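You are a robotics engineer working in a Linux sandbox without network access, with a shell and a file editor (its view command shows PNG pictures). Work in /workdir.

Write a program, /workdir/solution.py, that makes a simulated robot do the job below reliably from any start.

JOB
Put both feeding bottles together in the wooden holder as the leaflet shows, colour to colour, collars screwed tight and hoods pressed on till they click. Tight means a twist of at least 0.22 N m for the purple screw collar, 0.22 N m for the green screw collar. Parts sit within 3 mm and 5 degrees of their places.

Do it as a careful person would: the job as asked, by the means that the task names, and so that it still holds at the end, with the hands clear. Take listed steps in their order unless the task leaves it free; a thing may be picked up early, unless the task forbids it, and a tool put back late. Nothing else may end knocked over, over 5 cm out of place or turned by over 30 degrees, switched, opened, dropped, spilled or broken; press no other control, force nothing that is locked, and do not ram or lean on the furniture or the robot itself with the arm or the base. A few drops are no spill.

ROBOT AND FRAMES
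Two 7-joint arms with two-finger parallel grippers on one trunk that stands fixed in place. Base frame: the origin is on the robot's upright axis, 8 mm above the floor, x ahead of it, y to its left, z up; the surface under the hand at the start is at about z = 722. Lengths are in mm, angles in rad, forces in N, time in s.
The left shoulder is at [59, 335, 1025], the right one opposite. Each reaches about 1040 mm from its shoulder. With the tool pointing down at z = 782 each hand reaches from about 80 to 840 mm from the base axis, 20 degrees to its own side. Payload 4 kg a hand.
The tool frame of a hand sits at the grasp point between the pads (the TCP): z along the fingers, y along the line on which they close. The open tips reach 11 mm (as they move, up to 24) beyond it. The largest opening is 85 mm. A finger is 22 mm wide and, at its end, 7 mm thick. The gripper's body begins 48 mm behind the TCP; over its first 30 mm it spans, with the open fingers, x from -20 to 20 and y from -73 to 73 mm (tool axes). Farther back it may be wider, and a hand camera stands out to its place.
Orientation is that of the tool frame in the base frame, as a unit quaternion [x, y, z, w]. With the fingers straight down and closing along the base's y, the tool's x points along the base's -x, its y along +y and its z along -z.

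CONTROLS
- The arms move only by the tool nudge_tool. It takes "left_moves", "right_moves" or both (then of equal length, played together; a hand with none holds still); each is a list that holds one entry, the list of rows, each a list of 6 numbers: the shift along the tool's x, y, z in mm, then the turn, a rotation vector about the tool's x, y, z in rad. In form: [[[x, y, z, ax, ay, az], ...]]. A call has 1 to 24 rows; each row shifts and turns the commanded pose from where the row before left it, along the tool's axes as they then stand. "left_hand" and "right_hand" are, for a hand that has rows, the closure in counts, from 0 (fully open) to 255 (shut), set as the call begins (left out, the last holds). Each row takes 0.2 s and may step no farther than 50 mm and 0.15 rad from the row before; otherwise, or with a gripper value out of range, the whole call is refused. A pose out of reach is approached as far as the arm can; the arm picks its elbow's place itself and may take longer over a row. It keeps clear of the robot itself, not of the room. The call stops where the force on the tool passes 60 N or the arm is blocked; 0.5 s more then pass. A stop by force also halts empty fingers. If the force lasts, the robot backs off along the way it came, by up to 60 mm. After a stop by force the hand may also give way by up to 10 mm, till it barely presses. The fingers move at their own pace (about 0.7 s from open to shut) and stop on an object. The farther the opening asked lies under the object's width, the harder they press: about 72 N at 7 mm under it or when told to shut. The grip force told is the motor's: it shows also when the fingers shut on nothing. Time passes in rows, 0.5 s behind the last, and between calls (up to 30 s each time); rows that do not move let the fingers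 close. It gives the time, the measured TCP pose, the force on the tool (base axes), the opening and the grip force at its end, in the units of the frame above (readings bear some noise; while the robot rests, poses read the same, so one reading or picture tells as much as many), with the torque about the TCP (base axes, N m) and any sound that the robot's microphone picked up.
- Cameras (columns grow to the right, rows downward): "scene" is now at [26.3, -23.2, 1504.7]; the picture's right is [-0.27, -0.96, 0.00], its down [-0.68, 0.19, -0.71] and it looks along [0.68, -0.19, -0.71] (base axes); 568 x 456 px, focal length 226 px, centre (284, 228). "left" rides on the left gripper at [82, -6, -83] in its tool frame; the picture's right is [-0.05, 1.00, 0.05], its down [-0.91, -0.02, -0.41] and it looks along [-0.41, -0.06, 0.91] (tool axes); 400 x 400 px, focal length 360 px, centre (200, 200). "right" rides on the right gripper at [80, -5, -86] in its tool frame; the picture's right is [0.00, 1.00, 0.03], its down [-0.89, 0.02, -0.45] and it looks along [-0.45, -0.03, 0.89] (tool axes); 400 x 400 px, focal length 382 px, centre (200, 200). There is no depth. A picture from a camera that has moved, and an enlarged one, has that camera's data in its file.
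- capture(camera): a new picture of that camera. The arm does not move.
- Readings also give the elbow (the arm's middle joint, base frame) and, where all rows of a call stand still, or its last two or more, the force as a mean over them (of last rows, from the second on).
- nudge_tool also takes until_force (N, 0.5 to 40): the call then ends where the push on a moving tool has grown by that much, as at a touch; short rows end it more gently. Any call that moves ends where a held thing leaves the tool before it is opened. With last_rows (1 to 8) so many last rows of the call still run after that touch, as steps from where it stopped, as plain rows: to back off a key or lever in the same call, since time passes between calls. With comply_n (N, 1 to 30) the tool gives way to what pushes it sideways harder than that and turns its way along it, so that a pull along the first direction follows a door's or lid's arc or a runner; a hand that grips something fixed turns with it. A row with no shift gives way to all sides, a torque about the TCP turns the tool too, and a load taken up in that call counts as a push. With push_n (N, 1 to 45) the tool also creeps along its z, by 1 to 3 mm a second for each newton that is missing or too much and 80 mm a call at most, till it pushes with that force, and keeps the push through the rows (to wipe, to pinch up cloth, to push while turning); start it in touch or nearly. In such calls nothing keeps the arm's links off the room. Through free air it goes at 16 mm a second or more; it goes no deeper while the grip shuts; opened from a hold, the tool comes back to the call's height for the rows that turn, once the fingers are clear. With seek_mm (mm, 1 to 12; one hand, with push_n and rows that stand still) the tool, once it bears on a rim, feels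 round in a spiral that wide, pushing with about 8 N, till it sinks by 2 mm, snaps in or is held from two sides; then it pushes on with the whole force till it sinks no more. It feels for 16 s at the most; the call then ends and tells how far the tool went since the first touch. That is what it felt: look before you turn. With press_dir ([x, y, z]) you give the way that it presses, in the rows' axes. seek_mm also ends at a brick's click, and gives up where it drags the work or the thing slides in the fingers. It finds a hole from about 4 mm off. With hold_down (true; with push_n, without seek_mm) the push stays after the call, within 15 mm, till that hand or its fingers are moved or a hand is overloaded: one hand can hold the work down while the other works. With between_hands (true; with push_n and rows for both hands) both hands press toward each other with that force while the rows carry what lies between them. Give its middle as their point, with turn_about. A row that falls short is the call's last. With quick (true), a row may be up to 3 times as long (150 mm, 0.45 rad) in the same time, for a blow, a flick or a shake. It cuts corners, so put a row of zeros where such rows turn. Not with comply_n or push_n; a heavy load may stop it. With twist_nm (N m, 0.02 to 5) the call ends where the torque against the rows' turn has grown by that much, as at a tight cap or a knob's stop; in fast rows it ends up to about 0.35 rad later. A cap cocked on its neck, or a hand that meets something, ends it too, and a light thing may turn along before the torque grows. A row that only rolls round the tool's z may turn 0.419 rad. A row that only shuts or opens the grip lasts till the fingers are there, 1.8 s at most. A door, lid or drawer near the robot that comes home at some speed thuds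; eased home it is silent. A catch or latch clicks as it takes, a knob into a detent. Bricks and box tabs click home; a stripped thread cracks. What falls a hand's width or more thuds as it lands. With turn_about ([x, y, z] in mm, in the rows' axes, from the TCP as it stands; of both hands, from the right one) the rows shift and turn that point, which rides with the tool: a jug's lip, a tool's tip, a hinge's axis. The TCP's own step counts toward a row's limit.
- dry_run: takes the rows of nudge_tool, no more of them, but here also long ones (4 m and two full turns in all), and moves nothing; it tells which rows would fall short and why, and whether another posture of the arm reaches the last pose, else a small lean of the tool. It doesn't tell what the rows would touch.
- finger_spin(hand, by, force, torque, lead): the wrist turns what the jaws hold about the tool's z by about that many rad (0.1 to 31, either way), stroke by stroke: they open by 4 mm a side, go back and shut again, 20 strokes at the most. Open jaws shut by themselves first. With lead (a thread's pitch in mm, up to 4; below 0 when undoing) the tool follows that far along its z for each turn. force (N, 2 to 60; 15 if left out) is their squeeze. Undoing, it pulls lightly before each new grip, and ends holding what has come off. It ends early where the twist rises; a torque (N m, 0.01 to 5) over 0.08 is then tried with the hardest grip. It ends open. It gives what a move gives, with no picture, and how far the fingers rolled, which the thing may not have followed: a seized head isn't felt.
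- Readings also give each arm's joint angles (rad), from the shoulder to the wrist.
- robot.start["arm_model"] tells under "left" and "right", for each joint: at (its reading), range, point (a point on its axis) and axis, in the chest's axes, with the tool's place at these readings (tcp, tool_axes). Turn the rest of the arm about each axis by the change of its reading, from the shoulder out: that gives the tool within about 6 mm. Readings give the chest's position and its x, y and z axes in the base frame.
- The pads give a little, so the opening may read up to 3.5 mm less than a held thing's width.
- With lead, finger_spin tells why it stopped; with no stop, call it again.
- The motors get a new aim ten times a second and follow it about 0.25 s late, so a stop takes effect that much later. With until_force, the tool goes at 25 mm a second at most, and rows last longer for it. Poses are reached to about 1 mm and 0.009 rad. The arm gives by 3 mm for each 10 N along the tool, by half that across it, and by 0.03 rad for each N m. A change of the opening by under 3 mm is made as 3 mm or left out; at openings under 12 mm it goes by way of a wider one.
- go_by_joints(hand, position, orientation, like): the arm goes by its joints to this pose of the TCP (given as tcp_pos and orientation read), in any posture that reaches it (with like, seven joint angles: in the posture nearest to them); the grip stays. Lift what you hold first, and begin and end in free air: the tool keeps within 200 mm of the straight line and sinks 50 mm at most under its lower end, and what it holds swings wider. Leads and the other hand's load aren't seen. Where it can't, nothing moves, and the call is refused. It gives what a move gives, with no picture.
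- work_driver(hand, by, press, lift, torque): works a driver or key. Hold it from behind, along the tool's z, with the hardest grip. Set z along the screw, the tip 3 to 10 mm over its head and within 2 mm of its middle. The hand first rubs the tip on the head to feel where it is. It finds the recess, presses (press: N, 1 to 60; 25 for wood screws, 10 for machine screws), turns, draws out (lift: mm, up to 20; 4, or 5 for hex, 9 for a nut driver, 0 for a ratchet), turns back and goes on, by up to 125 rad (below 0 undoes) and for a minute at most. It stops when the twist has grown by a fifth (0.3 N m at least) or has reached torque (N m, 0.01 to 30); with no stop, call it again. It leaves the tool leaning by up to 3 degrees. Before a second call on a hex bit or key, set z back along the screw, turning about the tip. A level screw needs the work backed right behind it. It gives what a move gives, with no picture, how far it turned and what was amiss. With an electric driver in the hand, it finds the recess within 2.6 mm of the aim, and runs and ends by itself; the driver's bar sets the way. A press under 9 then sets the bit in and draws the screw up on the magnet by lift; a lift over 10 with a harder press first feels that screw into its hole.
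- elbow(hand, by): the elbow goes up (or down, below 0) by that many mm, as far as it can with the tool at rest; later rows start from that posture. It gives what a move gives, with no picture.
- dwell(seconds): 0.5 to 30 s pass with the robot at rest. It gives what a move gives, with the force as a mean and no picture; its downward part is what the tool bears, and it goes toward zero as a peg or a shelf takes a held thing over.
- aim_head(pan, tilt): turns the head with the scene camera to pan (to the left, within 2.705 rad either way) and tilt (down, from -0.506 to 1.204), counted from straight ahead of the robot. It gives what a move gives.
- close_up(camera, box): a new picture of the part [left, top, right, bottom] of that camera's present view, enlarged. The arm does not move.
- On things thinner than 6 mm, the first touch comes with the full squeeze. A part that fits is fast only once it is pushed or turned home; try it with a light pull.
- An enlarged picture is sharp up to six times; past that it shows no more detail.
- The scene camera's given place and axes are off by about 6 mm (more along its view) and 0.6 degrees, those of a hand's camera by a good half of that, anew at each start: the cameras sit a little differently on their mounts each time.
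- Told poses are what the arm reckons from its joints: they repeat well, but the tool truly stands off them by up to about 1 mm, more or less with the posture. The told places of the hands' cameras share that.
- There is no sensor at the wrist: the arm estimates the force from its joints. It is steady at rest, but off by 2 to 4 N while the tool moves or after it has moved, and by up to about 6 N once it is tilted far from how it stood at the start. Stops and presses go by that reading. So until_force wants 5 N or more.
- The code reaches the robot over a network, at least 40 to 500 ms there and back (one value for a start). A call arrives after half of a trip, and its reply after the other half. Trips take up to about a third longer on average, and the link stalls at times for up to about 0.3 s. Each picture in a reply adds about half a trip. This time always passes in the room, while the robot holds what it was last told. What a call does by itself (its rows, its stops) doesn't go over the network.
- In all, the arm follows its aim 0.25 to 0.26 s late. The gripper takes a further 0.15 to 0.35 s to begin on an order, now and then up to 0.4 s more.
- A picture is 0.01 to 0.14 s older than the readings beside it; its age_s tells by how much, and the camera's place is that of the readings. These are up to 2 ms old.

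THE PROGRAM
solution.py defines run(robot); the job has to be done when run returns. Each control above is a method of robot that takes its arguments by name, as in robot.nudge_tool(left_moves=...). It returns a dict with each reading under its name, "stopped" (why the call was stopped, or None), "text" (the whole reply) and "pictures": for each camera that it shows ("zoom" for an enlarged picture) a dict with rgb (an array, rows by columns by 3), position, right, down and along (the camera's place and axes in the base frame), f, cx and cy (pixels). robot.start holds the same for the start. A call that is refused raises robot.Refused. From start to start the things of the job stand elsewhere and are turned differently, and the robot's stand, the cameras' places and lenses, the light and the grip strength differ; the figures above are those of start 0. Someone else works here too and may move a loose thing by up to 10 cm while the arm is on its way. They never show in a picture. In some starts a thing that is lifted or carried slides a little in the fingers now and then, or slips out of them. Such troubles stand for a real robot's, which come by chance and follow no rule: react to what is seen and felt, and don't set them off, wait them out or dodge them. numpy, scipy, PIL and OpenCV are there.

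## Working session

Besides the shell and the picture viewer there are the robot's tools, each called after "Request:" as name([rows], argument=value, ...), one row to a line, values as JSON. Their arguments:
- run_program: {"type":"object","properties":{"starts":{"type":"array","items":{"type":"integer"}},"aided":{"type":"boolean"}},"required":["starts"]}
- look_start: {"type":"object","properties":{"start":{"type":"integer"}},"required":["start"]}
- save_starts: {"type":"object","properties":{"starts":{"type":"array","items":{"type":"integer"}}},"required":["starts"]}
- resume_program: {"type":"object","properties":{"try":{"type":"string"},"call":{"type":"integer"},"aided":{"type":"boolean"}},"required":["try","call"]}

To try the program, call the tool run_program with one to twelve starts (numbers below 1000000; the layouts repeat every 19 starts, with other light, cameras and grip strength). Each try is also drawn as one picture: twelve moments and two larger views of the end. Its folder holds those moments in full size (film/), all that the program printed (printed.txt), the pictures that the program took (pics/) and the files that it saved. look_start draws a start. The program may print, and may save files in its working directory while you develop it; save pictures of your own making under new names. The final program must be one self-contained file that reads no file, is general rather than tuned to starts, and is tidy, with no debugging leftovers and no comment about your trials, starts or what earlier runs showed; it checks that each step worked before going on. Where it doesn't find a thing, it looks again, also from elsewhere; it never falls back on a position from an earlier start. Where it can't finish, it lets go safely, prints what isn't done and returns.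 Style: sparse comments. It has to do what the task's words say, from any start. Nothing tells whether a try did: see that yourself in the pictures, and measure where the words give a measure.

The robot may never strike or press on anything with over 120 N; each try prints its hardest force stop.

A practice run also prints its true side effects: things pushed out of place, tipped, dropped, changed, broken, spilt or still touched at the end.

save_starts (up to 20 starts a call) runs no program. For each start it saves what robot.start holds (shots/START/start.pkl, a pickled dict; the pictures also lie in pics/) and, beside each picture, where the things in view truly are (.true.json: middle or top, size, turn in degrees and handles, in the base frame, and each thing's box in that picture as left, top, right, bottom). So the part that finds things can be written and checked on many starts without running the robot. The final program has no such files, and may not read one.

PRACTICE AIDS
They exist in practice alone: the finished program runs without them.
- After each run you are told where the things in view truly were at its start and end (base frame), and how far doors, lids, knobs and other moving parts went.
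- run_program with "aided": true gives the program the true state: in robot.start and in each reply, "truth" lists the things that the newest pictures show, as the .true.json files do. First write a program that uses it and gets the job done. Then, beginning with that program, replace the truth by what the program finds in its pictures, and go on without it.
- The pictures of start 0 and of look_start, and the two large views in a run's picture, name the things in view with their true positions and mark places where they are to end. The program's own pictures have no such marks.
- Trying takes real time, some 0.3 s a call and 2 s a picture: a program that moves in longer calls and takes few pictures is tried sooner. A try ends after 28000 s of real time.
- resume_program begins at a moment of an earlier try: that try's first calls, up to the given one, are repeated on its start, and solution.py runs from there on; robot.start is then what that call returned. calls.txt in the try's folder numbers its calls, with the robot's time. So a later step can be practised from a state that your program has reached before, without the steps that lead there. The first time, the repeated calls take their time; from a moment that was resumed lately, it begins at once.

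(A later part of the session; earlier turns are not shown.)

```bash
cd /workdir && wc -l src/*.py && cat src/h_job.py
```

```text
   85 src/a_base.py
  243 src/b_shapes.py
  160 src/c_fit.py
  143 src/d_find.py
  135 src/e_table.py
  179 src/f_arm.py
  186 src/g_plan.py
  599 src/h_job.py
 1730 total


# ---------------------------------------------------------------- the job

SURE = 0.38
TOUCH = 7
PUSH = 50
# A grip makes these oval, so it is loosened this far over their seats and they are pushed home.
SOFT = {"teat": 8, "hood": 0}


def name_of(kind, colour):
    return f"{colour} {kind}" if kind not in PAINTS else f"{kind} of the {colour} bottle"


def solve_cameras(marks, sights):
    """The hand cameras' errors, the marks' places, the table's height and the scale.

    Each hand saw one mark from several sides: `sights` holds its (view, fitted body) pairs.
    """
    def unpack(x):
        rows = x[2:].reshape(-1, 8)
        return rows[:, :6], [Body(mark.kind, [*row[6:], x[0]], x[1], colour=mark.colour)
                             for mark, row in zip(marks, rows)]

    def misfit(x):
        out = []
        for error, mark, pairs in zip(*unpack(x), sights):
            out.append(error / [2.5, 2.5, 2.5, 0.005, 0.005, 0.005])
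            for view, body in pairs:
                true = view.corrected(error)
                seen = view.axes @ (body.middle - view.eye) * mark.scale / body.scale
                off = true.axes @ (mark.middle - true.eye) - seen
                out.append((off - 0.7 * unit(seen) * (off @ unit(seen))) / 0.25)
        return np.concatenate(out)

    start = np.concatenate([[marks[0].p[2], marks[0].scale], *([0] * 6 + [*mark.p[:2]] for mark in marks)])
    result = least_squares(misfit, least_squares(misfit, start, x_scale="jac").x, x_scale="jac", loss="soft_l1")
    return *unpack(result.x), float(np.sqrt(np.mean(result.fun ** 2)))


class Job:
    def __init__(self, robot):
        self.rig = Rig(robot)
        self.hands = [Hand(self.rig, name) for name in SIDES]
        self.table = Table()
        self.plan = Planner(self.table, self.hands)
        self.head_error = np.zeros(6)
        self.marks, self.sights, self.mark_pixels, self.poor_marks = [], [], [], []
        self.overview = None
        self.misses = 0
        self.staged = None
        self.doubtful = None
        self.turned, self.fast = [], []

    # moving about

    def travel(self, hand, p, R):
        up, over, down = self.plan.path(hand, p, R)
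        for pose, far in ((up, False), (over, True), (down, False)):
            shift, spin = length(pose[0] - hand.p), length(turn_of(pose[1] @ hand.R.T))
            if far and (shift > 90 or spin > 0.2):
                hand.swing_to(*pose)
            elif (shift > 3 or spin > 0.02) and hand.move(*pose)["stopped"]:
                raise Trouble(f"the {hand.name} hand was stopped on its way")

    def park(self, hand):
        if length(hand.p - hand.rest[0]) > 20:
            self.travel(hand, *hand.rest)

    def rise(self, hand):
        """Lifts the hand straight up till it and its load are clear."""
        p, R = hand.p, hand.R
        top = p
        for up in range(0, 160, 10):
            q = hand.joints(p + UP * up, R)
            if q is not None:
                top = p + UP * up
                if self.plan.gap(hand, top, R, q) > 15:
                    break
        if top[2] > p[2] + 1:
            hand.move(top, step=12)

    def approach(self, hand, p, R, body):
        """Takes the hand near (p, R), to where it sees a body."""
        self.travel(hand, self.plan.vantage(hand, p, R, body), R)

    # looking

    def survey(self):
        """Maps the table from a mosaic of the head camera's close-ups."""
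        for hand in self.hands:
            self.park(hand)
        whole = View.of(self.rig.call("capture", camera="scene")["pictures"]["scene"])
        rim = Sighting(whole, self.table.bare_points()).rim(self.table.z)
        pixels = whole.project(np.array([[*p, self.table.z + up] for p in rim for up in (0, 60)]))
        zoom = 800 / whole.f
        tile = (whole.size / zoom).astype(int)
        low, high = (np.clip(v, 0, whole.size - tile) for v in (pixels.min(axis=0), pixels.max(axis=0) - tile))
        mosaic = View(cv2.resize(whole.rgb, None, fx=zoom, fy=zoom), whole.eye, whole.axes, whole.f * zoom,
                      (whole.centre + 0.5) * zoom - 0.5)
        steps = [np.linspace(a, b, int(np.ceil((b - a) / n)) + 1).astype(int) for a, b, n in zip(low, high, tile)]
        for corner in itertools.product(*steps):
            box = np.r_[corner, corner + tile].tolist()
            part = View.of(self.rig.call("close_up", camera="scene", box=box)["pictures"]["zoom"])
            k = mosaic.f / part.f
            cv2.warpAffine(part.rgb, np.c_[k * np.eye(2), mosaic.centre - k * part.centre], mosaic.size.tolist(),
                           mosaic.rgb, cv2.INTER_LINEAR, cv2.BORDER_TRANSPARENT)
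        self.overview = mosaic.cropped((low + high + tile) / 2 * zoom, ((high - low + tile) / 2 + [10, 50]) * zoom)
        self.read_overview()

    def read_overview(self):
        self.table.take_in(self.overview.corrected(self.head_error), [h.held for h in self.hands if h.held])

    def sweep(self, sort):
        """Looks for a thing from above with the hands' cameras, beginning near the holder."""
        table = self.table
        first = table.holder.p if table.holder else np.array([600, -140, table.z])
        spots = [np.array([x, y, table.z]) for x in (470, 660, 850) for y in range(-560, 561, 280)]
        for spot in sorted([first, *spots], key=lambda s: length(s - first)):
            hand = min(self.hands, key=lambda h: length(h.shoulder - spot))
            tools = [tool_axes(heading(spot - hand.shoulder), tilt) for tilt in (0.3, 0.5, 0.7, 0.9, 0.1)]
            poses = [(spot - R @ (hand.lens.eye + 420 * hand.lens.axes[2]), R) for R in tools]
            for pose in self.plan.clear_poses(hand, poses, 20)[:1]:
                self.park(self.plan.other(hand))
                self.travel(hand, *pose)
                for body in Sighting(hand.look(), table.bare_points()).find(table, [sort], table.bodies()):
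                    return body
        raise Trouble(f"the {sort[0]} is nowhere to be seen")

    def find_holder(self):
        self.table.move_holder(self.sweep(("holder", None)))

    def locate(self, sort):
        table = self.table
        if all(b.sort != sort for b in table.loose):
            self.survey()
        if self.misses >= 2:
            self.misses, table.loose = 0, [b for b in table.loose if b.sort != sort]
        if all(b.sort != sort for b in table.loose):
            table.loose.append(self.sweep(sort))
        return [b for b in table.loose if b.sort == sort]

    def screens(self, hand, body):
        return hand.screens(hand.p, hand.R) + self.table.bodies(but=[body])

    def calibrate(self, hand):
        """Finds the error of a hand's camera by looking at one small part from several sides."""
        table = self.table

        def unfitness(body):
            room = table.clearance(np.array([[*body.at(90), 0]]), [body])
            return (abs(length((body.p - hand.shoulder)[:2]) - 480) / 100 + (80 - room) / 25 + 5 * body.lean
                    + ("insert", "collar", "teat").index(body.kind) / 2 - 2 * body.score
                    + 3 * sum(length(body.p - p) < 20 for p in self.poor_marks))

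        mark = min((b for b in table.loose if b.kind in ("insert", "collar", "teat")), key=unfitness, default=None)
        if mark is None:
            raise Trouble("no small part is to be seen")
        self.park(self.plan.other(hand))
        self.poor_marks.append(mark.p)
        out, guess, pairs = heading(mark.p - hand.shoulder), mark, []
        for yaw, tilt, distance in ((0, 0, 230), (-2, 0, 190), (0, 0.45, 200), (0, -0.2, 300), (2, 0, 190)):
            tools = [turn(level(out - np.pi / 2) * lean) @ tool_axes(out + yaw, tilt) for lean in np.arange(0, 1, 0.1)]
            poses = [(guess.middle - R[:, 2] * (distance + more), R) for R in tools for more in (0, 60)]
            poses = self.plan.clear_poses(hand, poses, 35)
            if not poses:
                continue
            self.travel(hand, *poses[0])
            search = 24 if pairs else 42
            view, screens = hand.look(guess, search), self.screens(hand, mark)
            free = freedom((10, 10, 10), (0.005, 0.005, 0))
            body = clearest(fit(view, guess.posed(guess.p + k * (guess.middle - view.eye)), free, screens, search)
                            for k in np.linspace(-0.12, 0.12, 13))
            if body.score > SURE:
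                pairs.append((view, body))
                middle = view.on_plane(view.project(body.middle), mark.middle[2])
                scale = body.scale * length(middle - view.eye) / length(body.middle - view.eye)
                guess = Body(mark.kind, at_height(middle, mark.p[2]), scale, colour=mark.colour)
            elif not pairs:
                break
        if len(pairs) < 4:
            raise Trouble(f"the {hand.name} camera lost sight of its mark")
        errors, marks, misfit = solve_cameras([*self.marks, guess], [*self.sights, pairs])
        if misfit > 1.5:
            raise Trouble(f"the {hand.name} camera's views disagree")
        self.marks, self.poor_marks = marks, []
        self.sights.append(pairs)
        self.mark_pixels.append(self.overview.corrected(self.head_error).project(mark.middle))
        for each, error in zip(self.hands, errors):
            each.camera_error = error
        table.z, table.scale, table.loose = marks[0].p[2], marks[0].scale, []
        self.align_head()

    def align_head(self):
        """Corrects the head camera so that it sees the marks where the hands measured them."""
        spread = np.array([5, 5, 8, 0.008, 0.008, 0.008])
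        places = np.array([mark.middle for mark in self.marks])

        def misfit(x):
            return np.r_[x, (self.overview.corrected(x * spread).project(places) - self.mark_pixels).ravel()]

        self.head_error = least_squares(misfit, np.zeros(6)).x * spread
        self.read_overview()

    def examine(self, hand, body, search):
        """Measures a loose part anew and enters it in the map."""
        table = self.table
        view, screens = hand.look(body, search + 4), self.screens(hand, body)
        seen = fit(view, body, sliding(body, 4, 0.7), screens, search)
        if search > 10 and not table.perched(body):
            for pose in table.poses(*body.sort, fallen=True):
                if abs(pose.axis[2]) > 0.99 or seen.score < 0.55 or body.lean > 0.3:
                    guess = pose.posed(pose.p + at_height(body.middle - pose.middle, 0))
                    other = fit(view, guess, sliding(guess, 4, 0.7), screens, search)
                    seen = other if other.score > seen.score + 0.02 else seen
        table.loose.remove(body)
        if seen.score < SURE:
            self.misses += 1
            raise Trouble(f"the {body.kind} is not where it was seen")
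        table.loose.append(seen)
        self.staged = seen if body is self.staged else None
        return seen

    def examine_held(self, hand):
        """Measures how the load sits in the fingers."""
        if not hand.grips:
            raise Trouble(f"the {hand.held.kind} has slipped out of the fingers")
        p, R, guess = hand.p, hand.R, hand.load
        view, pivot = hand.look(guess, 10), p + R[:, 2] * (tip_reach(hand.opening) - 7)
        free, screens = freedom((2, 0.7, 2), (0.015, 0.05, 0), R), [Fingers(p, R, hand.opening)]
        seen = fit(view, guess, free, screens, reach=1.5, pivot=pivot)
        for tilt, drop in itertools.product((0, -0.12, 0.12, -0.3, 0.3), (0, 5, 10)):
            if seen.score < 0.6:
                slid = guess.posed(guess.p - UP * drop).turned(turn(R[:, 1] * tilt), pivot)
                slid = fit(view, slid, 2 * free, screens, 7, pivot=pivot)
                seen = slid if slid.score > seen.score + 0.03 else seen
        if seen.score < 0.8 * SURE:
            raise Trouble(f"the {guess.kind} does not sit in the fingers as it should")
        hand.held = seen.seen_from(p, R)

    def base_of(self, colour):
        """The thing by which the next part's seat is measured."""
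        return ([self.table.holder] + [b for b in self.table.stacks[colour] if b.kind != "tube"])[-1]

    def examine_fixed(self, hand, body):
        """Measures anew where the holder or a part in it stands."""
        seen = fit(hand.look(body, 16), body, sliding(body, 3, 0.7), self.screens(hand, body), 14)
        if seen.score < 0.85 * SURE:
            raise Trouble(f"the {body.kind} is not where it was")
        if body is self.table.holder:
            self.table.move_holder(seen)
        else:
            body.p = at_height(seen.p, body.p[2])
        return seen

    # handling

    def lower(self, hand, p, R, step=2.5):
        """Moves down to p, feeling for a touch; tells how far short it ended."""
        touches = 0
        for _ in range(12):
            before = hand.p[2]
            goal = p if before - p[2] < 16 * step else at_height(p, before - 12 * step)
            touched = bool(hand.move(goal, R, step, until_force=TOUCH)["stopped"])
            touches += touched
            if hand.p[2] < p[2] + 2.7 or hand.p[2] > before - 0.7 or touches == 3 or (goal is p and not touched):
                break
        return hand.p[2] - p[2]

    def pick(self, hand, body, yaw, tilt):
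        table, width = self.table, width_of(body, tilt)
        self.park(self.plan.other(hand))
        hand.grip(width + SPARE)
        p, R = grasp_pose(body, yaw, tilt, table.z)
        rise = UP * max(55, body.surface[:, 2].max() + 40 - p[2])
        self.approach(hand, p + rise, R, body)
        for search in (22, 8, 8, 8):
            last, body = body, self.examine(hand, body, search)
            if angle(last.axis, body.axis) > 0.4:
                raise Trouble(f"the {body.kind} lies another way than it seemed to")
            p, R = grasp_pose(body, yaw, tilt, table.z)
            if length(hand.p - p) < 3:
                break
            hand.settle(at_height(p, hand.p[2]), R)
            if self.lower(hand, p, R, 5) > 3:
                raise Trouble(f"the fingers met something beside the {body.kind}")
        hand.settle(p, R)
        hand.grip(width - (4 if body.kind in SOFT else 6.5))
        table.loose.remove(body)
        if not hand.grips or hand.opening > width + 4:
            hand.grip(width + SPARE)
            raise Trouble(f"the fingers missed the {body.kind}")
        squash = min(1, hand.opening / width) if body.kind in SOFT else 1
        held = Body(body.kind, body.p, body.scale, body.R @ turn(UP * yaw), body.colour, squash)
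        hand.held = held.seen_from(hand.p, hand.R)
        hand.held.p[1] -= hand.held.at(GRIPS[body.kind][1])[1]
        if hand.move(hand.p + rise, step=12)["stopped"] or not hand.grips:
            raise Trouble(f"the {body.kind} did not come up with the hand")
        self.misses = 0

    def upright_pose(self, hand, R, foot, axis=UP):
        """The tool's pose, near R, in which its load stands at `foot`."""
        R = swing(R @ hand.held.axis, axis) @ R
        return foot - R @ hand.held.p, R

    def release(self, hand):
        """Lets go and lifts the hand clear; gives the body as it was left."""
        load = hand.load
        hand.grip(width_of(load, hand.load_tilt) + SPARE)
        hand.held = None
        hand.move(hand.p + UP * max(40, load.surface[:, 2].max() + 38 - hand.p[2]), step=15)
        return Body(load.kind, load.p, load.scale, load.R, load.colour)

    def set_down(self, hand, goal, R):
        """Puts the load on a bare place of the table."""
        self.travel(hand, *self.upright_pose(hand, R, goal.p + UP * 40, goal.axis))
        self.examine_held(hand)
        p, R = self.upright_pose(hand, hand.R, goal.p, goal.axis)
        hand.settle(p + UP * 12, R)
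        self.lower(hand, p - UP, R)
        self.table.loose.append(goal.posed(at_height(self.release(hand).p, goal.p[2])))

    def put_on(self, hand, colour):
        """Sets the load into its seat on one of the bottles."""
        table, kind = self.table, hand.held.kind
        stack, seat, rim = table.stacks[colour], table.seat(kind, colour), table.rim_of(colour)
        cost, yaw = self.plan.best_yaw(hand, hand.held.posed(seat, np.eye(3)), hand.load_tilt, stack, rim + 45 - seat[2])
        if not np.isfinite(cost):
            raise Trouble("its seat is out of reach with this grip")
        R = tool_axes(yaw, hand.load_tilt)
        for _ in range(4):
            p, R = self.upright_pose(hand, R, at_height(seat, rim + 22))
            self.approach(hand, p, R, self.base_of(colour))
            self.examine_fixed(hand, self.base_of(colour))
            self.examine_held(hand)
            seat = table.seat(kind, colour)
            p, R = self.upright_pose(hand, hand.R, seat)
            self.travel(hand, p + UP * (rim + 20 - seat[2]), R)
            hand.settle(p + UP * (rim + 5 - seat[2]), R)
            if self.lower(hand, p + UP * SOFT.get(kind, -1), R) < 3.5:
                break
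            hand.move(p + UP * (rim + 22 - seat[2]), step=10)
        else:
            raise Trouble(f"the {kind} does not go into its seat")
        if not hand.grips:
            raise Trouble(f"the {kind} has slipped out of the fingers")
        if kind == "teat":
            hand.grip(width_of(hand.held) + 2.5)
            self.lower(hand, p - UP * 7, R)
        stack.append(self.release(hand).posed(seat, np.eye(3)))
        if not self.seated(hand, colour):
            raise Trouble(f"the {kind} is not in its seat")
        self.doubtful = None

    def seated(self, hand, colour):
        """Looks whether the newest part of a bottle is in its seat; if not, it counts as loose again."""
        table, stack = self.table, self.table.stacks[colour]
        part = stack[-1]
        self.approach(hand, hand.p, hand.R, part)
        table.loose = [b for b in table.loose if b.sort != part.sort or not table.perched(b)]
        view, screens = hand.look(part, 12), self.screens(hand, part)
        home, put_on = (table.seat(part.kind, colour, heights) for heights in (HOME, PUT_ON))
        free = freedom((1.5, 1.5, 2), (0.04, 0.04, 0))
        seen = clearest(fit(view, part.posed(seat), free, screens, search)
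                        for seat in (home, put_on) for search in (0, 8))
        for lift, lean, a in itertools.product((7, 18), (0.1, 0.4, 0.7), HEADINGS[::4]):
            if seen.score < 0.5:
                askew = part.posed(put_on + UP * lift)
                askew = fit(view, askew.turned(turn(level(a) * lean), askew.middle), 3 * free, screens, 16, 3)
                seen = askew if askew.score > max(seen.score + 0.1, SURE) else seen
        centred = seen.lean < 0.08 and length((seen.top - home)[:2]) < 3.5
        if seen.score > 0.85 * SURE and centred and home[2] - 4.5 < seen.p[2] < put_on[2] + 2.5:
            part.p = at_height(seen.middle, np.clip(seen.p[2], home[2], put_on[2]))
            return True
        stack.pop()
        table.loose += [seen] if seen.score > SURE else []
        return False

    def review(self, colour):
        """Finds out how far a bottle has really got."""
        table, stack = self.table, self.table.stacks[colour]
        for kind in ORDER[len(stack):][:1]:
            stack.append(Body(kind, table.seat(kind, colour), table.scale, colour=sort_of(kind, colour)[1]))
        before = list(table.loose)
        while stack and set(table.loose) <= set(before):
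            hand, yaw, tilt = self.plan.reach_for(stack[-1], stack + [b for b in table.loose if table.perched(b)])
            p, R = grasp_pose(stack[-1], yaw, tilt, table.z)
            self.park(self.plan.other(hand))
            self.approach(hand, p + UP * 70, R, stack[-1])
            if self.seated(hand, colour):
                break
        self.doubtful = None
        self.read_overview()

    def add(self, kind, colour):
        """Fetches a part and puts it on its bottle, with stops on the table where it has to be gripped anew."""
        table, self.doubtful = self.table, colour
        for hand in self.hands:
            if hand.held:
                return self.put_on(hand, colour)
        for _ in range(4):
            bodies = self.locate(sort_of(kind, colour))
            seat, stack = table.seat(kind, colour), table.stacks[colour]
            side = np.sign(seat[1] - table.holder.p[1])
            body = max(bodies, key=lambda b: side * b.p[1] + 2000 * (b is self.staged or table.perched(b)))
            rise = table.rim_of(colour) + 45 - seat[2]
            (cost, hand, tilt, yaw, _), apart = self.plan.carry(body, body.posed(seat, np.eye(3)), stack, rise)
            if cost < apart + 0.6 or (np.isfinite(cost) and (kind == "tube" or body is self.staged)):
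                self.pick(hand, body, yaw, tilt)
                return self.put_on(hand, colour)
            cost, hand, tilt, yaw, goal_yaw, goal = self.plan.stopover(body)
            if not np.isfinite(cost):
                break
            self.pick(hand, body, yaw, tilt)
            self.set_down(hand, goal, goal.R @ tool_axes(goal_yaw, tilt))
            self.staged = table.loose[-1]
        raise Trouble(f"the {kind} is out of reach")

    def enclose(self, hand, part, sight, yaw, tilt, rise, low=None):
        """Brings the open fingers down round a part of a bottle, aiming by another part of it."""
        hand.grip(width_of(part) + 16)
        p, R = grasp_pose(part, yaw, tilt, self.table.z, low)
        self.approach(hand, p + UP * rise, R, sight)
        self.examine_fixed(hand, sight)
        part.p = at_height(sight.p, part.p[2])
        p, R = grasp_pose(part, yaw, tilt, self.table.z, low)
        hand.settle(at_height(p, hand.p[2]), R)
        if self.lower(hand, p, R, 5) > 3:
            raise Trouble(f"the fingers met something beside the {part.kind}")
        hand.settle(p, R)

    def screw(self, colour):
        """Screws a collar tight. If pressing does not keep the bottle still, the other hand holds it next time."""
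        table, stack = self.table, self.table.stacks[colour]
        bottle, collar = stack[0], stack[-1]
        home = table.seat("collar", colour, HOME)[2]
        (hand, yaw, tilt, stroke), hold = self.plan.screwing(stack, collar in self.turned)
        helper, self.doubtful = self.plan.other(hand), colour
        self.park(hand if hold else helper)
        if hold:
            self.enclose(helper, bottle, collar, *hold, 130 * table.scale, STEADY_AT)
            helper.grip(width_of(bottle) - 8)
        self.enclose(hand, collar, collar, yaw - stroke / 2, tilt, 65)
        tight = self.turn_home(hand, collar, home, yaw, tilt, stroke)
        self.turned.append(collar)
        hand.move(hand.p + UP * 65, step=15)
        seated = self.seated(hand, colour)
        if hold:
            self.park(hand)
            helper.grip(width_of(bottle) + 16)
            helper.move(helper.p + UP * 130 * table.scale, step=15)
        if not (seated and tight and collar.p[2] < home + 2):
            raise Trouble("the collar has not come tight yet")
        self.fast.append(collar)
        self.doubtful = None

    def turn_home(self, hand, collar, home, yaw, tilt, stroke):
        """Runs the collar down stroke by stroke; tells whether it then holds a twist well over the one asked."""
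        def regrip():
            now = heading(np.cross(UP, hand.R[:, 1]))
            by = (yaw - now + 0.5) % (2 * np.pi) - 0.5
            yaws = np.linspace(now, now + by, int(abs(by) / 0.14) + 2)
            poses = [grasp_pose(collar, a, tilt, self.table.z) for a in yaws]
            if hand.follow(poses)["stopped"]:
                raise Trouble("the hand met something beside the collar")
            hand.move(*poses[-1])
            hand.grip(0)
            if abs(hand.opening - width_of(collar)) > 6:
                raise Trouble("the fingers missed the collar")

        def twist(by, step, torque):
            regrip()
            back, _ = hand.press(PUSH)
            p, R = hand.p, hand.R
            turns = [(turn(-UP * a), a) for a in np.linspace(0, by, int(by / step) + 2)[1:]]
            stopped = hand.follow([(collar.p + T @ (p - collar.p) - UP * lead * a, T @ R) for T, a in turns],
                                  twist_nm=torque)["stopped"]
            if not stopped:
                hand.move(hand.p + back)
                collar.p[2] = max(home, collar.p[2] - lead * by)
            hand.grip(width_of(collar) + 12)
            return "torque" in str(stopped)

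        lead = 0.5 * collar.scale
        to_go = (collar.p[2] - home) / lead + 2.5
        strokes = int(np.ceil(to_go / stroke))
        for _ in range(strokes):
            if twist(to_go / strokes, 0.14, 0.8):
                break
        # The torque reading is noisy, so the proof is a slow twist from a fresh grip.
        return any(twist(0.5, 0.03, 0.35 if collar in self.turned else 0.43) for _ in range(3))

    def snap(self, colour):
        """Presses a hood home with the shut finger tips."""
        table, stack = self.table, self.table.stacks[colour]
        hood, self.doubtful = stack[-1], colour
        hand, yaw, tilt = self.plan.reach_for(hood.posed(hood.p + UP * 30), stack)
        R = tool_axes(yaw, tilt)
        tip = R[:, 2] * tip_reach(0) - np.sign(tilt) * PAD * R[:, 0]
        self.park(self.plan.other(hand))
        self.approach(hand, hood.top - tip + UP * 30, R, hood)
        self.examine_fixed(hand, hood)
        hand.grip(0)
        hand.settle(hood.top - tip + UP * 12, R)
        home = table.seat("hood", colour, HOME)[2]
        top = hood.top + UP * (home - hood.p[2])
        self.lower(hand, top - tip, R)
        back, snapped = hand.press(PUSH)
        proud = (hand.p + tip - top)[2]
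        hand.move(hand.p + back + UP * 30, step=15)
        hand.grip(width_of(hood) + SPARE)
        if not (self.seated(hand, colour) and proud < (4.5 if snapped else 2.5)):
            raise Trouble("the hood has not clicked")
        self.fast.append(hood)
        self.doubtful = None

    # keeping on

    def withdraw(self, keep):
        """Frees and parks the hands. Unless `keep`, they put down what they still hold."""
        for hand in sorted(self.hands, key=lambda h: h.R[2, 2]):
            if not hand.grips:
                hand.held = None
            if hand.reading("contact_force")[2] > 12:
                hand.move(hand.p + UP * 0.3 * hand.reading("contact_force")[2])
            if not hand.held:
                hand.grip(hand.opening + 15)
            self.rise(hand)
            if hand.held and not keep:
                self.put_aside(hand)
            self.park(hand)

    def put_aside(self, hand):
        """Lowers the load onto a bare place, upright if the arm can, and lets go."""
        for spot, upright, a in itertools.product(self.table.free_spots()[:40:4], (True, False), (0, 0.8, -0.8)):
            R = turn(UP * (heading(spot - hand.shoulder) + a - heading(np.cross(UP, hand.R[:, 1])))) @ hand.R
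            R = self.upright_pose(hand, R, spot)[1] if upright else R
            load = hand.held.carried(spot - R @ hand.held.middle, R).resting(spot[2])
            p = load.p - R @ hand.held.p
            if hand.joints(p, R) is not None and self.plan.clear_poses(hand, [(p + UP * 40, R)], 25):
                self.travel(hand, p + UP * 40, R)
                self.lower(hand, p - UP, R)
                return self.release(hand)
        raise Trouble(f"there is no place to put the {hand.held.kind} down")

    def recover(self, keep):
        self.withdraw(keep)
        self.survey()
        if self.doubtful and not any(hand.held for hand in self.hands):
            self.review(self.doubtful)

    def begin(self):
        self.rig.call("aim_head", pan=0.0, tilt=0.9)
        for hand in self.hands:
            hand.swing_to(*hand.rest)
        self.survey()

    def steps_left(self):
        """What is still to do, in the leaflet's order, as (name, method, arguments)."""
        table = self.table
        if table.clutter is None:
            yield "looking over the table", self.begin, []
        for hand in self.hands[len(self.marks):]:
            yield f"checking the {hand.name} camera", self.calibrate, [hand]
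        if not table.holder:
            yield "finding the holder", self.find_holder, []
        far_first = sorted(COLOURS, key=lambda colour: -table.seat("bottle", colour)[0]) if table.holder else COLOURS
        for (k, kind), colour in itertools.product(enumerate(ORDER), far_first):
            stack = table.stacks[colour]
            if len(stack) <= k:
                yield f"placing the {name_of(kind, colour)}", self.add, [kind, colour]
            if kind in ("collar", "hood") and not (len(stack) > k and stack[k] in self.fast):
                yield f"fastening the {name_of(kind, colour)}", self.screw if kind == "collar" else self.snap, [colour]

    def run(self):
        failures, upset = Counter(), False
        while (step := next(self.steps_left(), None)) and failures[step[0]] < 8:
            name, method, arguments = step
            if upset and self.table.clutter is not None:
                method, arguments = self.recover, [failures[name] == 1]
            upset = not attempt(name, method, *arguments)
            failures[name] += upset
        any(attempt("drawing back", self.withdraw, False) for _ in range(3))
        left = [name for name, _, _ in self.steps_left()]
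        print("Not done: " + ", ".join(left) if left else "Both bottles are put together.")


def attempt(name, method, *arguments):
    try:
        method(*arguments)
    except (Trouble, ArithmeticError, LookupError, ValueError, cv2.error) as trouble:
        print(f"While {name}: {trouble}")
        return False
    return True


def run(robot):
    Job(robot).run()
```

```bash
cd /workdir && cat src/f_arm.py src/e_table.py
```

```text
# ---------------------------------------------------------------- arms

LINKS = (420.8, 314.4, 309.5)
PAD = 11
PAD_BALLS = 12


class Rig:
    """The robot with its latest readings."""

    def __init__(self, robot):
        self.robot, self.readings = robot, robot.start

    def call(self, control, **arguments):
        try:
            reply = getattr(self.robot, control)(**arguments)
        except self.robot.Refused as refusal:
            raise Trouble(f"{control} was refused: {refusal}") from None
        if "left_tcp_pos" in reply:
            self.readings = reply
        return reply


class Hand:
    """One arm. `held` is the body in its fingers, in the tool's frame."""

    def __init__(self, rig, name):
        self.rig, self.name, self.side = rig, name, SIDES[name]
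        self.shoulder = np.array(rig.readings["chest position"]) + [60, 329 * self.side, 0]
        self.signs = np.array([-self.side, 1, self.side, 1, self.side, 1, self.side])
        self.rest = self.shoulder + [270, 190 * self.side, 35], tool_axes(0.6 * self.side)
        view = View.of(rig.readings["pictures"][name])
        self.lens = View(view.rgb, (view.eye - self.p) @ self.R, view.axes @ self.R, view.f, view.centre)
        self.camera_error = np.zeros(6)
        self.held = None

    def reading(self, what):
        return np.array(self.rig.readings[f"{self.name}_{what}"], float)

    @property
    def p(self):
        return self.reading("tcp_pos")

    @property
    def R(self):
        return Rotation.from_quat(self.reading("orientation")).as_matrix()

    @property
    def opening(self):
        return float(self.reading("grip_width"))

    @property
    def grips(self):
        return self.reading("grip_force") > 2.5

    @property
    def load(self):
        return self.held.carried(self.p, self.R)

    @property
    def load_tilt(self):
        return float(np.arctan2(self.held.axis[0], -self.held.axis[2]))

    def joints(self, p, R):
        """The joint angles for a pose with the elbow up, or None."""
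        upper, fore, hand = LINKS
        wrist = p - R[:, 2] * hand - self.shoulder
        bend = (wrist @ wrist - upper ** 2 - fore ** 2) / (2 * upper * fore)
        if not -0.75 < bend < 0.93 or wrist[0] < 120:
            return None
        elbow = np.arccos(bend)
        lift = angle(wrist, UP) - np.arcsin(fore * np.sin(elbow) / length(wrist))
        M = (turn(UP * heading(wrist)) @ turn([0, lift + elbow, 0])).T @ R
        roll = wrap(2 * heading(M[:, 2])) / 2
        M = turn(-UP * roll) @ M
        q = np.array([heading(wrist), lift, 0, elbow, roll, np.arctan2(M[0, 2], M[2, 2]),
                      np.arctan2(-M[1, 0], -M[1, 1])])
        return q if abs(q[5]) < 1.95 and abs(q[6]) < 2.85 else None

    def chain(self, q):
        """The shoulder, elbow, wrist and TCP at these joint angles, and the tool's axes."""
        points, R = [self.shoulder], np.eye(3)
        for k, link in enumerate(LINKS):
            R = R @ turn(UP * q[2 * k]) @ turn([0, q[2 * k + 1], 0])
            points.append(points[-1] + R[:, 2] * link)
        return np.array(points), R @ turn(UP * (q[6] + np.pi))

    def balls(self, p, R, q, opening):
        """Balls (x, y, z, radius) that fill the finger pads, then the rest of the hand and the arm."""
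        half, tip = opening / 2, tip_reach(opening)
        finger = np.array([(6, half + 4, tip - 5, 5.5), (5, half + 7, tip - 15, 8), (5, half + 7, tip - 29, 8),
                           (8, half + 10, tip - 44, 10), (7, half + 25, tip - 53, 11),
                           (7, half / 2 + 44, tip - 77, 12), (7, 62, tip - 101, 12), (0, 13, -71, 21)])
        fingers = (finger[:, None] * [[1, 1, 1, 1], [-1, 1, 1, 1], [1, -1, 1, 1], [-1, -1, 1, 1]]).reshape(-1, 4)
        camera = self.lens.eye - 17 * self.lens.axes[2]
        balls = np.vstack([fingers, [(*camera, 24), (-45, 0, -106, 28), (58, 20, -160, 32), (58, -20, -160, 32)],
                           [(0, 0, z, 45) for z in (-135, -190, -250)]])
        balls[:, :3] = p + balls[:, :3] @ R.T
        joints = self.chain(q)[0]
        arm = np.vstack([np.linspace(joints[0], joints[1], 7), np.linspace(joints[1], joints[2], 7)])
        return np.vstack([balls, np.c_[arm, np.full(len(arm), 58)]])

    def present_balls(self):
        return self.balls(self.p, self.R, self.reading("joint angles") * self.signs, self.opening)

    def nudge(self, rows, **options):
        for first in range(0, len(rows), 24):
            moves = {f"{self.name}_moves": [np.array(rows[first:first + 24], float).tolist()]}
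            reply = self.rig.call("nudge_tool", **moves, **options)
            if reply["stopped"]:
                break
        return reply

    def follow(self, poses, **options):
        path = [(self.p, self.R), *poses]
        return self.nudge([[*(b - a) @ A, *turn_of(A.T @ B)] for (a, A), (b, B) in zip(path, path[1:])], **options)

    def move(self, p, R=None, step=30.0, **options):
        """A straight move in rows of at most `step` mm."""
        p0, R0 = self.p, self.R
        w = np.zeros(3) if R is None else turn_of(R @ R0.T)
        n = int(max(length(p - p0) / step, length(w) / 0.12)) + 1
        return self.follow([(p0 + (p - p0) * k / n, turn(w * k / n) @ R0) for k in range(1, n + 1)], **options)

    def settle(self, p, R):
        """A straight move that is repeated till the tool is just there."""
        for _ in range(3):
            if self.move(p, R)["stopped"]:
                raise Trouble(f"the {self.name} hand was stopped on its way")
            if length(self.p - p) < 0.5:
                break

    def swing_to(self, p, R):
        reply = self.rig.call("go_by_joints", hand=self.name, position=p.tolist(),
                              orientation=Rotation.from_matrix(R).as_quat().tolist(),
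                              like=(self.joints(p, R) * self.signs).tolist())
        if reply["stopped"] or length(self.p - p) > 15:
            raise Trouble(f"the {self.name} hand was stopped on its way: {reply['stopped']}")

    def grip(self, opening):
        self.nudge([np.zeros(6)] * 3, **{f"{self.name}_hand": counts(opening)})

    def press(self, force):
        """Pushes straight down with a force, or till something snaps. Gives the way back and whether it did."""
        start, idle = self.p, self.reading("contact_force")[2]
        back, missing, snapped = np.zeros(3), force, False
        while missing > 3 and back[2] < 28 and not snapped:
            step = at_height(0.8 * (start - self.p), -min(0.26 * missing, 4.5))
            reply = self.move(self.p + step)
            if reply["stopped"]:
                raise Trouble(f"the {self.name} hand was stopped as it pressed")
            back -= step
            missing = force + idle - self.reading("contact_force")[2]
            snapped = any(sound in str(reply.get("heard")) for sound in ("snap", "click"))
        return back, snapped

    def camera(self, p, R):
        lens = self.lens
        return View(lens.rgb, p + R @ lens.eye, lens.axes @ R.T, lens.f, lens.centre).corrected(self.camera_error)

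    def screens(self, p, R):
        """What of the hand hides things from its camera."""
        return [Fingers(p, R, self.opening)] + ([self.held.carried(p, R)] if self.held else [])

    def look(self, body=None, margin=0.0):
        """A picture, enlarged to a body and a margin round it."""
        if body is None:
            picture = self.rig.call("capture", camera=self.name)["pictures"][self.name]
        else:
            view = self.camera(self.p, self.R)
            pixels = np.clip(view.project(body.surface), 0, view.size)
            side = np.ptp(pixels, axis=0).max() + 2 * margin / view.mm_per_pixel(body.middle)
            side = int(np.clip(side, view.size.min() / 6, view.size.min()))
            corner = np.clip((pixels.min(axis=0) + pixels.max(axis=0) - side) / 2, 0, view.size - side).astype(int)
            box = [*corner.tolist(), *(corner + side).tolist()]
            picture = self.rig.call("close_up", camera=self.name, box=box)["pictures"]["zoom"]
        return View.of(picture).corrected(self.camera_error)


# ---------------------------------------------------------------- the table

ORDER = ("bottle", "insert", "tube", "teat", "collar", "hood")
# Height of each part's foot over the bottle's foot: as it is put on, and screwed or pressed home.
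PUT_ON = {"bottle": 0, "insert": 114, "tube": 44, "teat": 124, "collar": 118, "hood": 129.3}
HOME = {**PUT_ON, "collar": 110.3, "hood": 122.3}
CELL = 10.0
CELLS = np.stack(np.meshgrid(np.arange(200, 1300, CELL), np.arange(-900, 900, CELL), np.arange(0, 500, CELL),
                             indexing="ij"), axis=-1)


def sort_of(kind, colour):
    return kind, None if kind in PAINTS else colour


class Table:
    """What is known of the table and the things on it."""

    def __init__(self):
        self.z, self.scale = 728.0, 1.0
        self.rim = self.holder = self.stand = self.clutter = None
        self.loose = []
        self.stacks = {colour: [] for colour in COLOURS}

    def bodies(self, but=()):
        every = [self.holder, self.stand, *self.loose, *self.stacked()]
        return [b for b in every if b and b not in but]

    def stacked(self):
        return [b for stack in self.stacks.values() for b in stack]

    def perched(self, body):
        return body.surface[:, 2].min() > self.z + 15

    def inset(self, p):
        return cv2.pointPolygonTest(self.rim, (float(p[0]), float(p[1])), True)

    def bare_points(self):
        points = CELLS[::2, ::2, 0].reshape(-1, 3) + UP * self.z
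        if self.rim is None:
            return points[(abs(points[:, :2] - [600, -50]) < [170, 400]).all(axis=1)]
        return points[[self.inset(p) > 20 for p in points]]

    def poses(self, kind, colour, fallen):
        """The ways in which a thing may rest on the table."""
        upright = Body(kind, UP * self.z, self.scale, colour=colour)
        if kind == "holder":
            return [upright.posed(upright.p, turn(UP * a)) for a in HEADINGS / 2]
        poses = [upright.posed(upright.at(SHAPES["stand"].floor)) if kind == "tube" else upright]
        for lean in FALLEN[kind] if fallen else ():
            lying = upright.posed(upright.p, turn([0, lean, 0])).resting(self.z)
            poses += [lying.turned(turn(UP * a), lying.p) for a in (HEADINGS if lean < 3 else [0])]
        return poses

    def seat(self, kind, colour, heights=PUT_ON):
        """Where a part's foot goes."""
        foot, stack = self.holder.hole(1 if colour == "purple" else -1), self.stacks[colour]
        below = [b for b in stack if b.kind not in (kind, "tube")]
        return at_height(below[-1].middle if below else foot, foot[2] + heights[kind] * self.scale)

    def rim_of(self, colour):
        """The height that a part has to clear on its way to a seat."""
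        return max(b.top[2] for b in [self.holder, *self.stacks[colour]])

    def move_holder(self, holder):
        """Takes the holder's new place, with what stands in it. Its x axis starts out to the left."""
        old = self.holder if self.stacked() else None
        if holder.R[:, 0] @ (old.R[:, 0] if old else [0, 1, 0]) < 0:
            holder = holder.turned(turn(UP * np.pi), holder.p)
        self.holder = holder.posed(at_height(holder.p, self.z), turn(UP * heading(holder.R[:, 0])))
        for stack in self.stacks.values():
            stack[:] = [b.seen_from(old.p, old.R).carried(self.holder.p, self.holder.R) for b in stack]

    def missing(self, known):
        sorts = [sort_of(kind, colour) for kind in ORDER for colour in COLOURS]
        for body in known:
            if body.sort in sorts:
                sorts.remove(body.sort)
        return sorts

    def take_in(self, view, held=()):
        """Renews the map from a view of the whole table; what is hidden now stays where it was."""
        sighting = Sighting(view, self.bare_points())
        self.rim = sighting.rim(self.z)
        if self.stacked():
            holder = sighting.follow_holder(self)
            moved = max(min(length(holder.hole(a) - self.holder.hole(b)) for a in (1, -1)) for b in (1, -1))
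            if holder.score > 0.3 and moved > 6:
                self.move_holder(holder)
        else:
            for holder in sighting.find(self, [("holder", None)], []):
                self.move_holder(holder)
        remembered, self.loose = self.loose, [b for b in self.loose if self.perched(b)]
        known = self.bodies(but=[self.stand])
        self.loose += sighting.find(self, self.missing([*known, *held]), known)
        covered = sighting.covered(self.bodies())
        for body in remembered:
            apart = all(length(body.middle - b.middle) > 25 for b in self.loose)
            if apart and body.sort in self.missing([*self.bodies(), *held]) and covered[view.mask(body)].mean() > 0.3:
                self.loose.append(body)
        tubes = [b for b in self.loose if b.kind == "tube" and b.lean < 0.3]
        if tubes:
            self.stand = sighting.find_stand(self, tubes, self.bodies(but=[self.stand]))
        self.map_clutter(sighting)

    def map_clutter(self, sighting):
        """Whatever else stands on the table is taken to fill the space that it hides."""
        other = ~sighting.painted("table") & ~grown(sighting.covered(self.bodies()), 5 / sighting.grain)
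        filled = sighting.sample(opened(other, 24 / sighting.grain), CELLS + UP * self.z)
        filled[..., 0] &= np.array([[self.inset(p) > 10 for p in row] for row in CELLS[:, :, 0]])
        filled = np.logical_and.accumulate(filled & (CELLS[..., 2] < 290), axis=2)
        filled[-1, -1, 0] = True
        self.clutter = ndimage.distance_transform_edt(~filled) * CELL - CELL / 2

    def clearance(self, balls, but=()):
        """The least gap between balls (x, y, z, radius) and the things on the table."""
        points, radii = balls[:, :3], balls[:, 3]
        cells = (points - CELLS[0, 0, 0] - UP * self.z) / CELL
        gap = (ndimage.map_coordinates(self.clutter, cells.T, order=1, mode="nearest") - radii).min()
        for body in self.bodies(but):
            if (np.linalg.norm(points - body.middle, axis=1) - radii).min() - body.span < min(gap, 80):
                gap = min(gap, (body.distance(points) - radii).min())
        return min(gap, 80)

    def free_spots(self, but=()):
        """Bare places that both hands reach, the best first."""
        spots = [np.array([x, y, self.z]) for x in range(420, 660, 20) for y in range(-240, 241, 20)]

        def merit(spot):
            room = self.clearance(np.array([[*spot, 0]]), but)
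            return min(room, self.inset(spot) - 20) - 0.1 * length(spot[:2] - [500, 0])

        return sorted(spots, key=merit, reverse=True)
```

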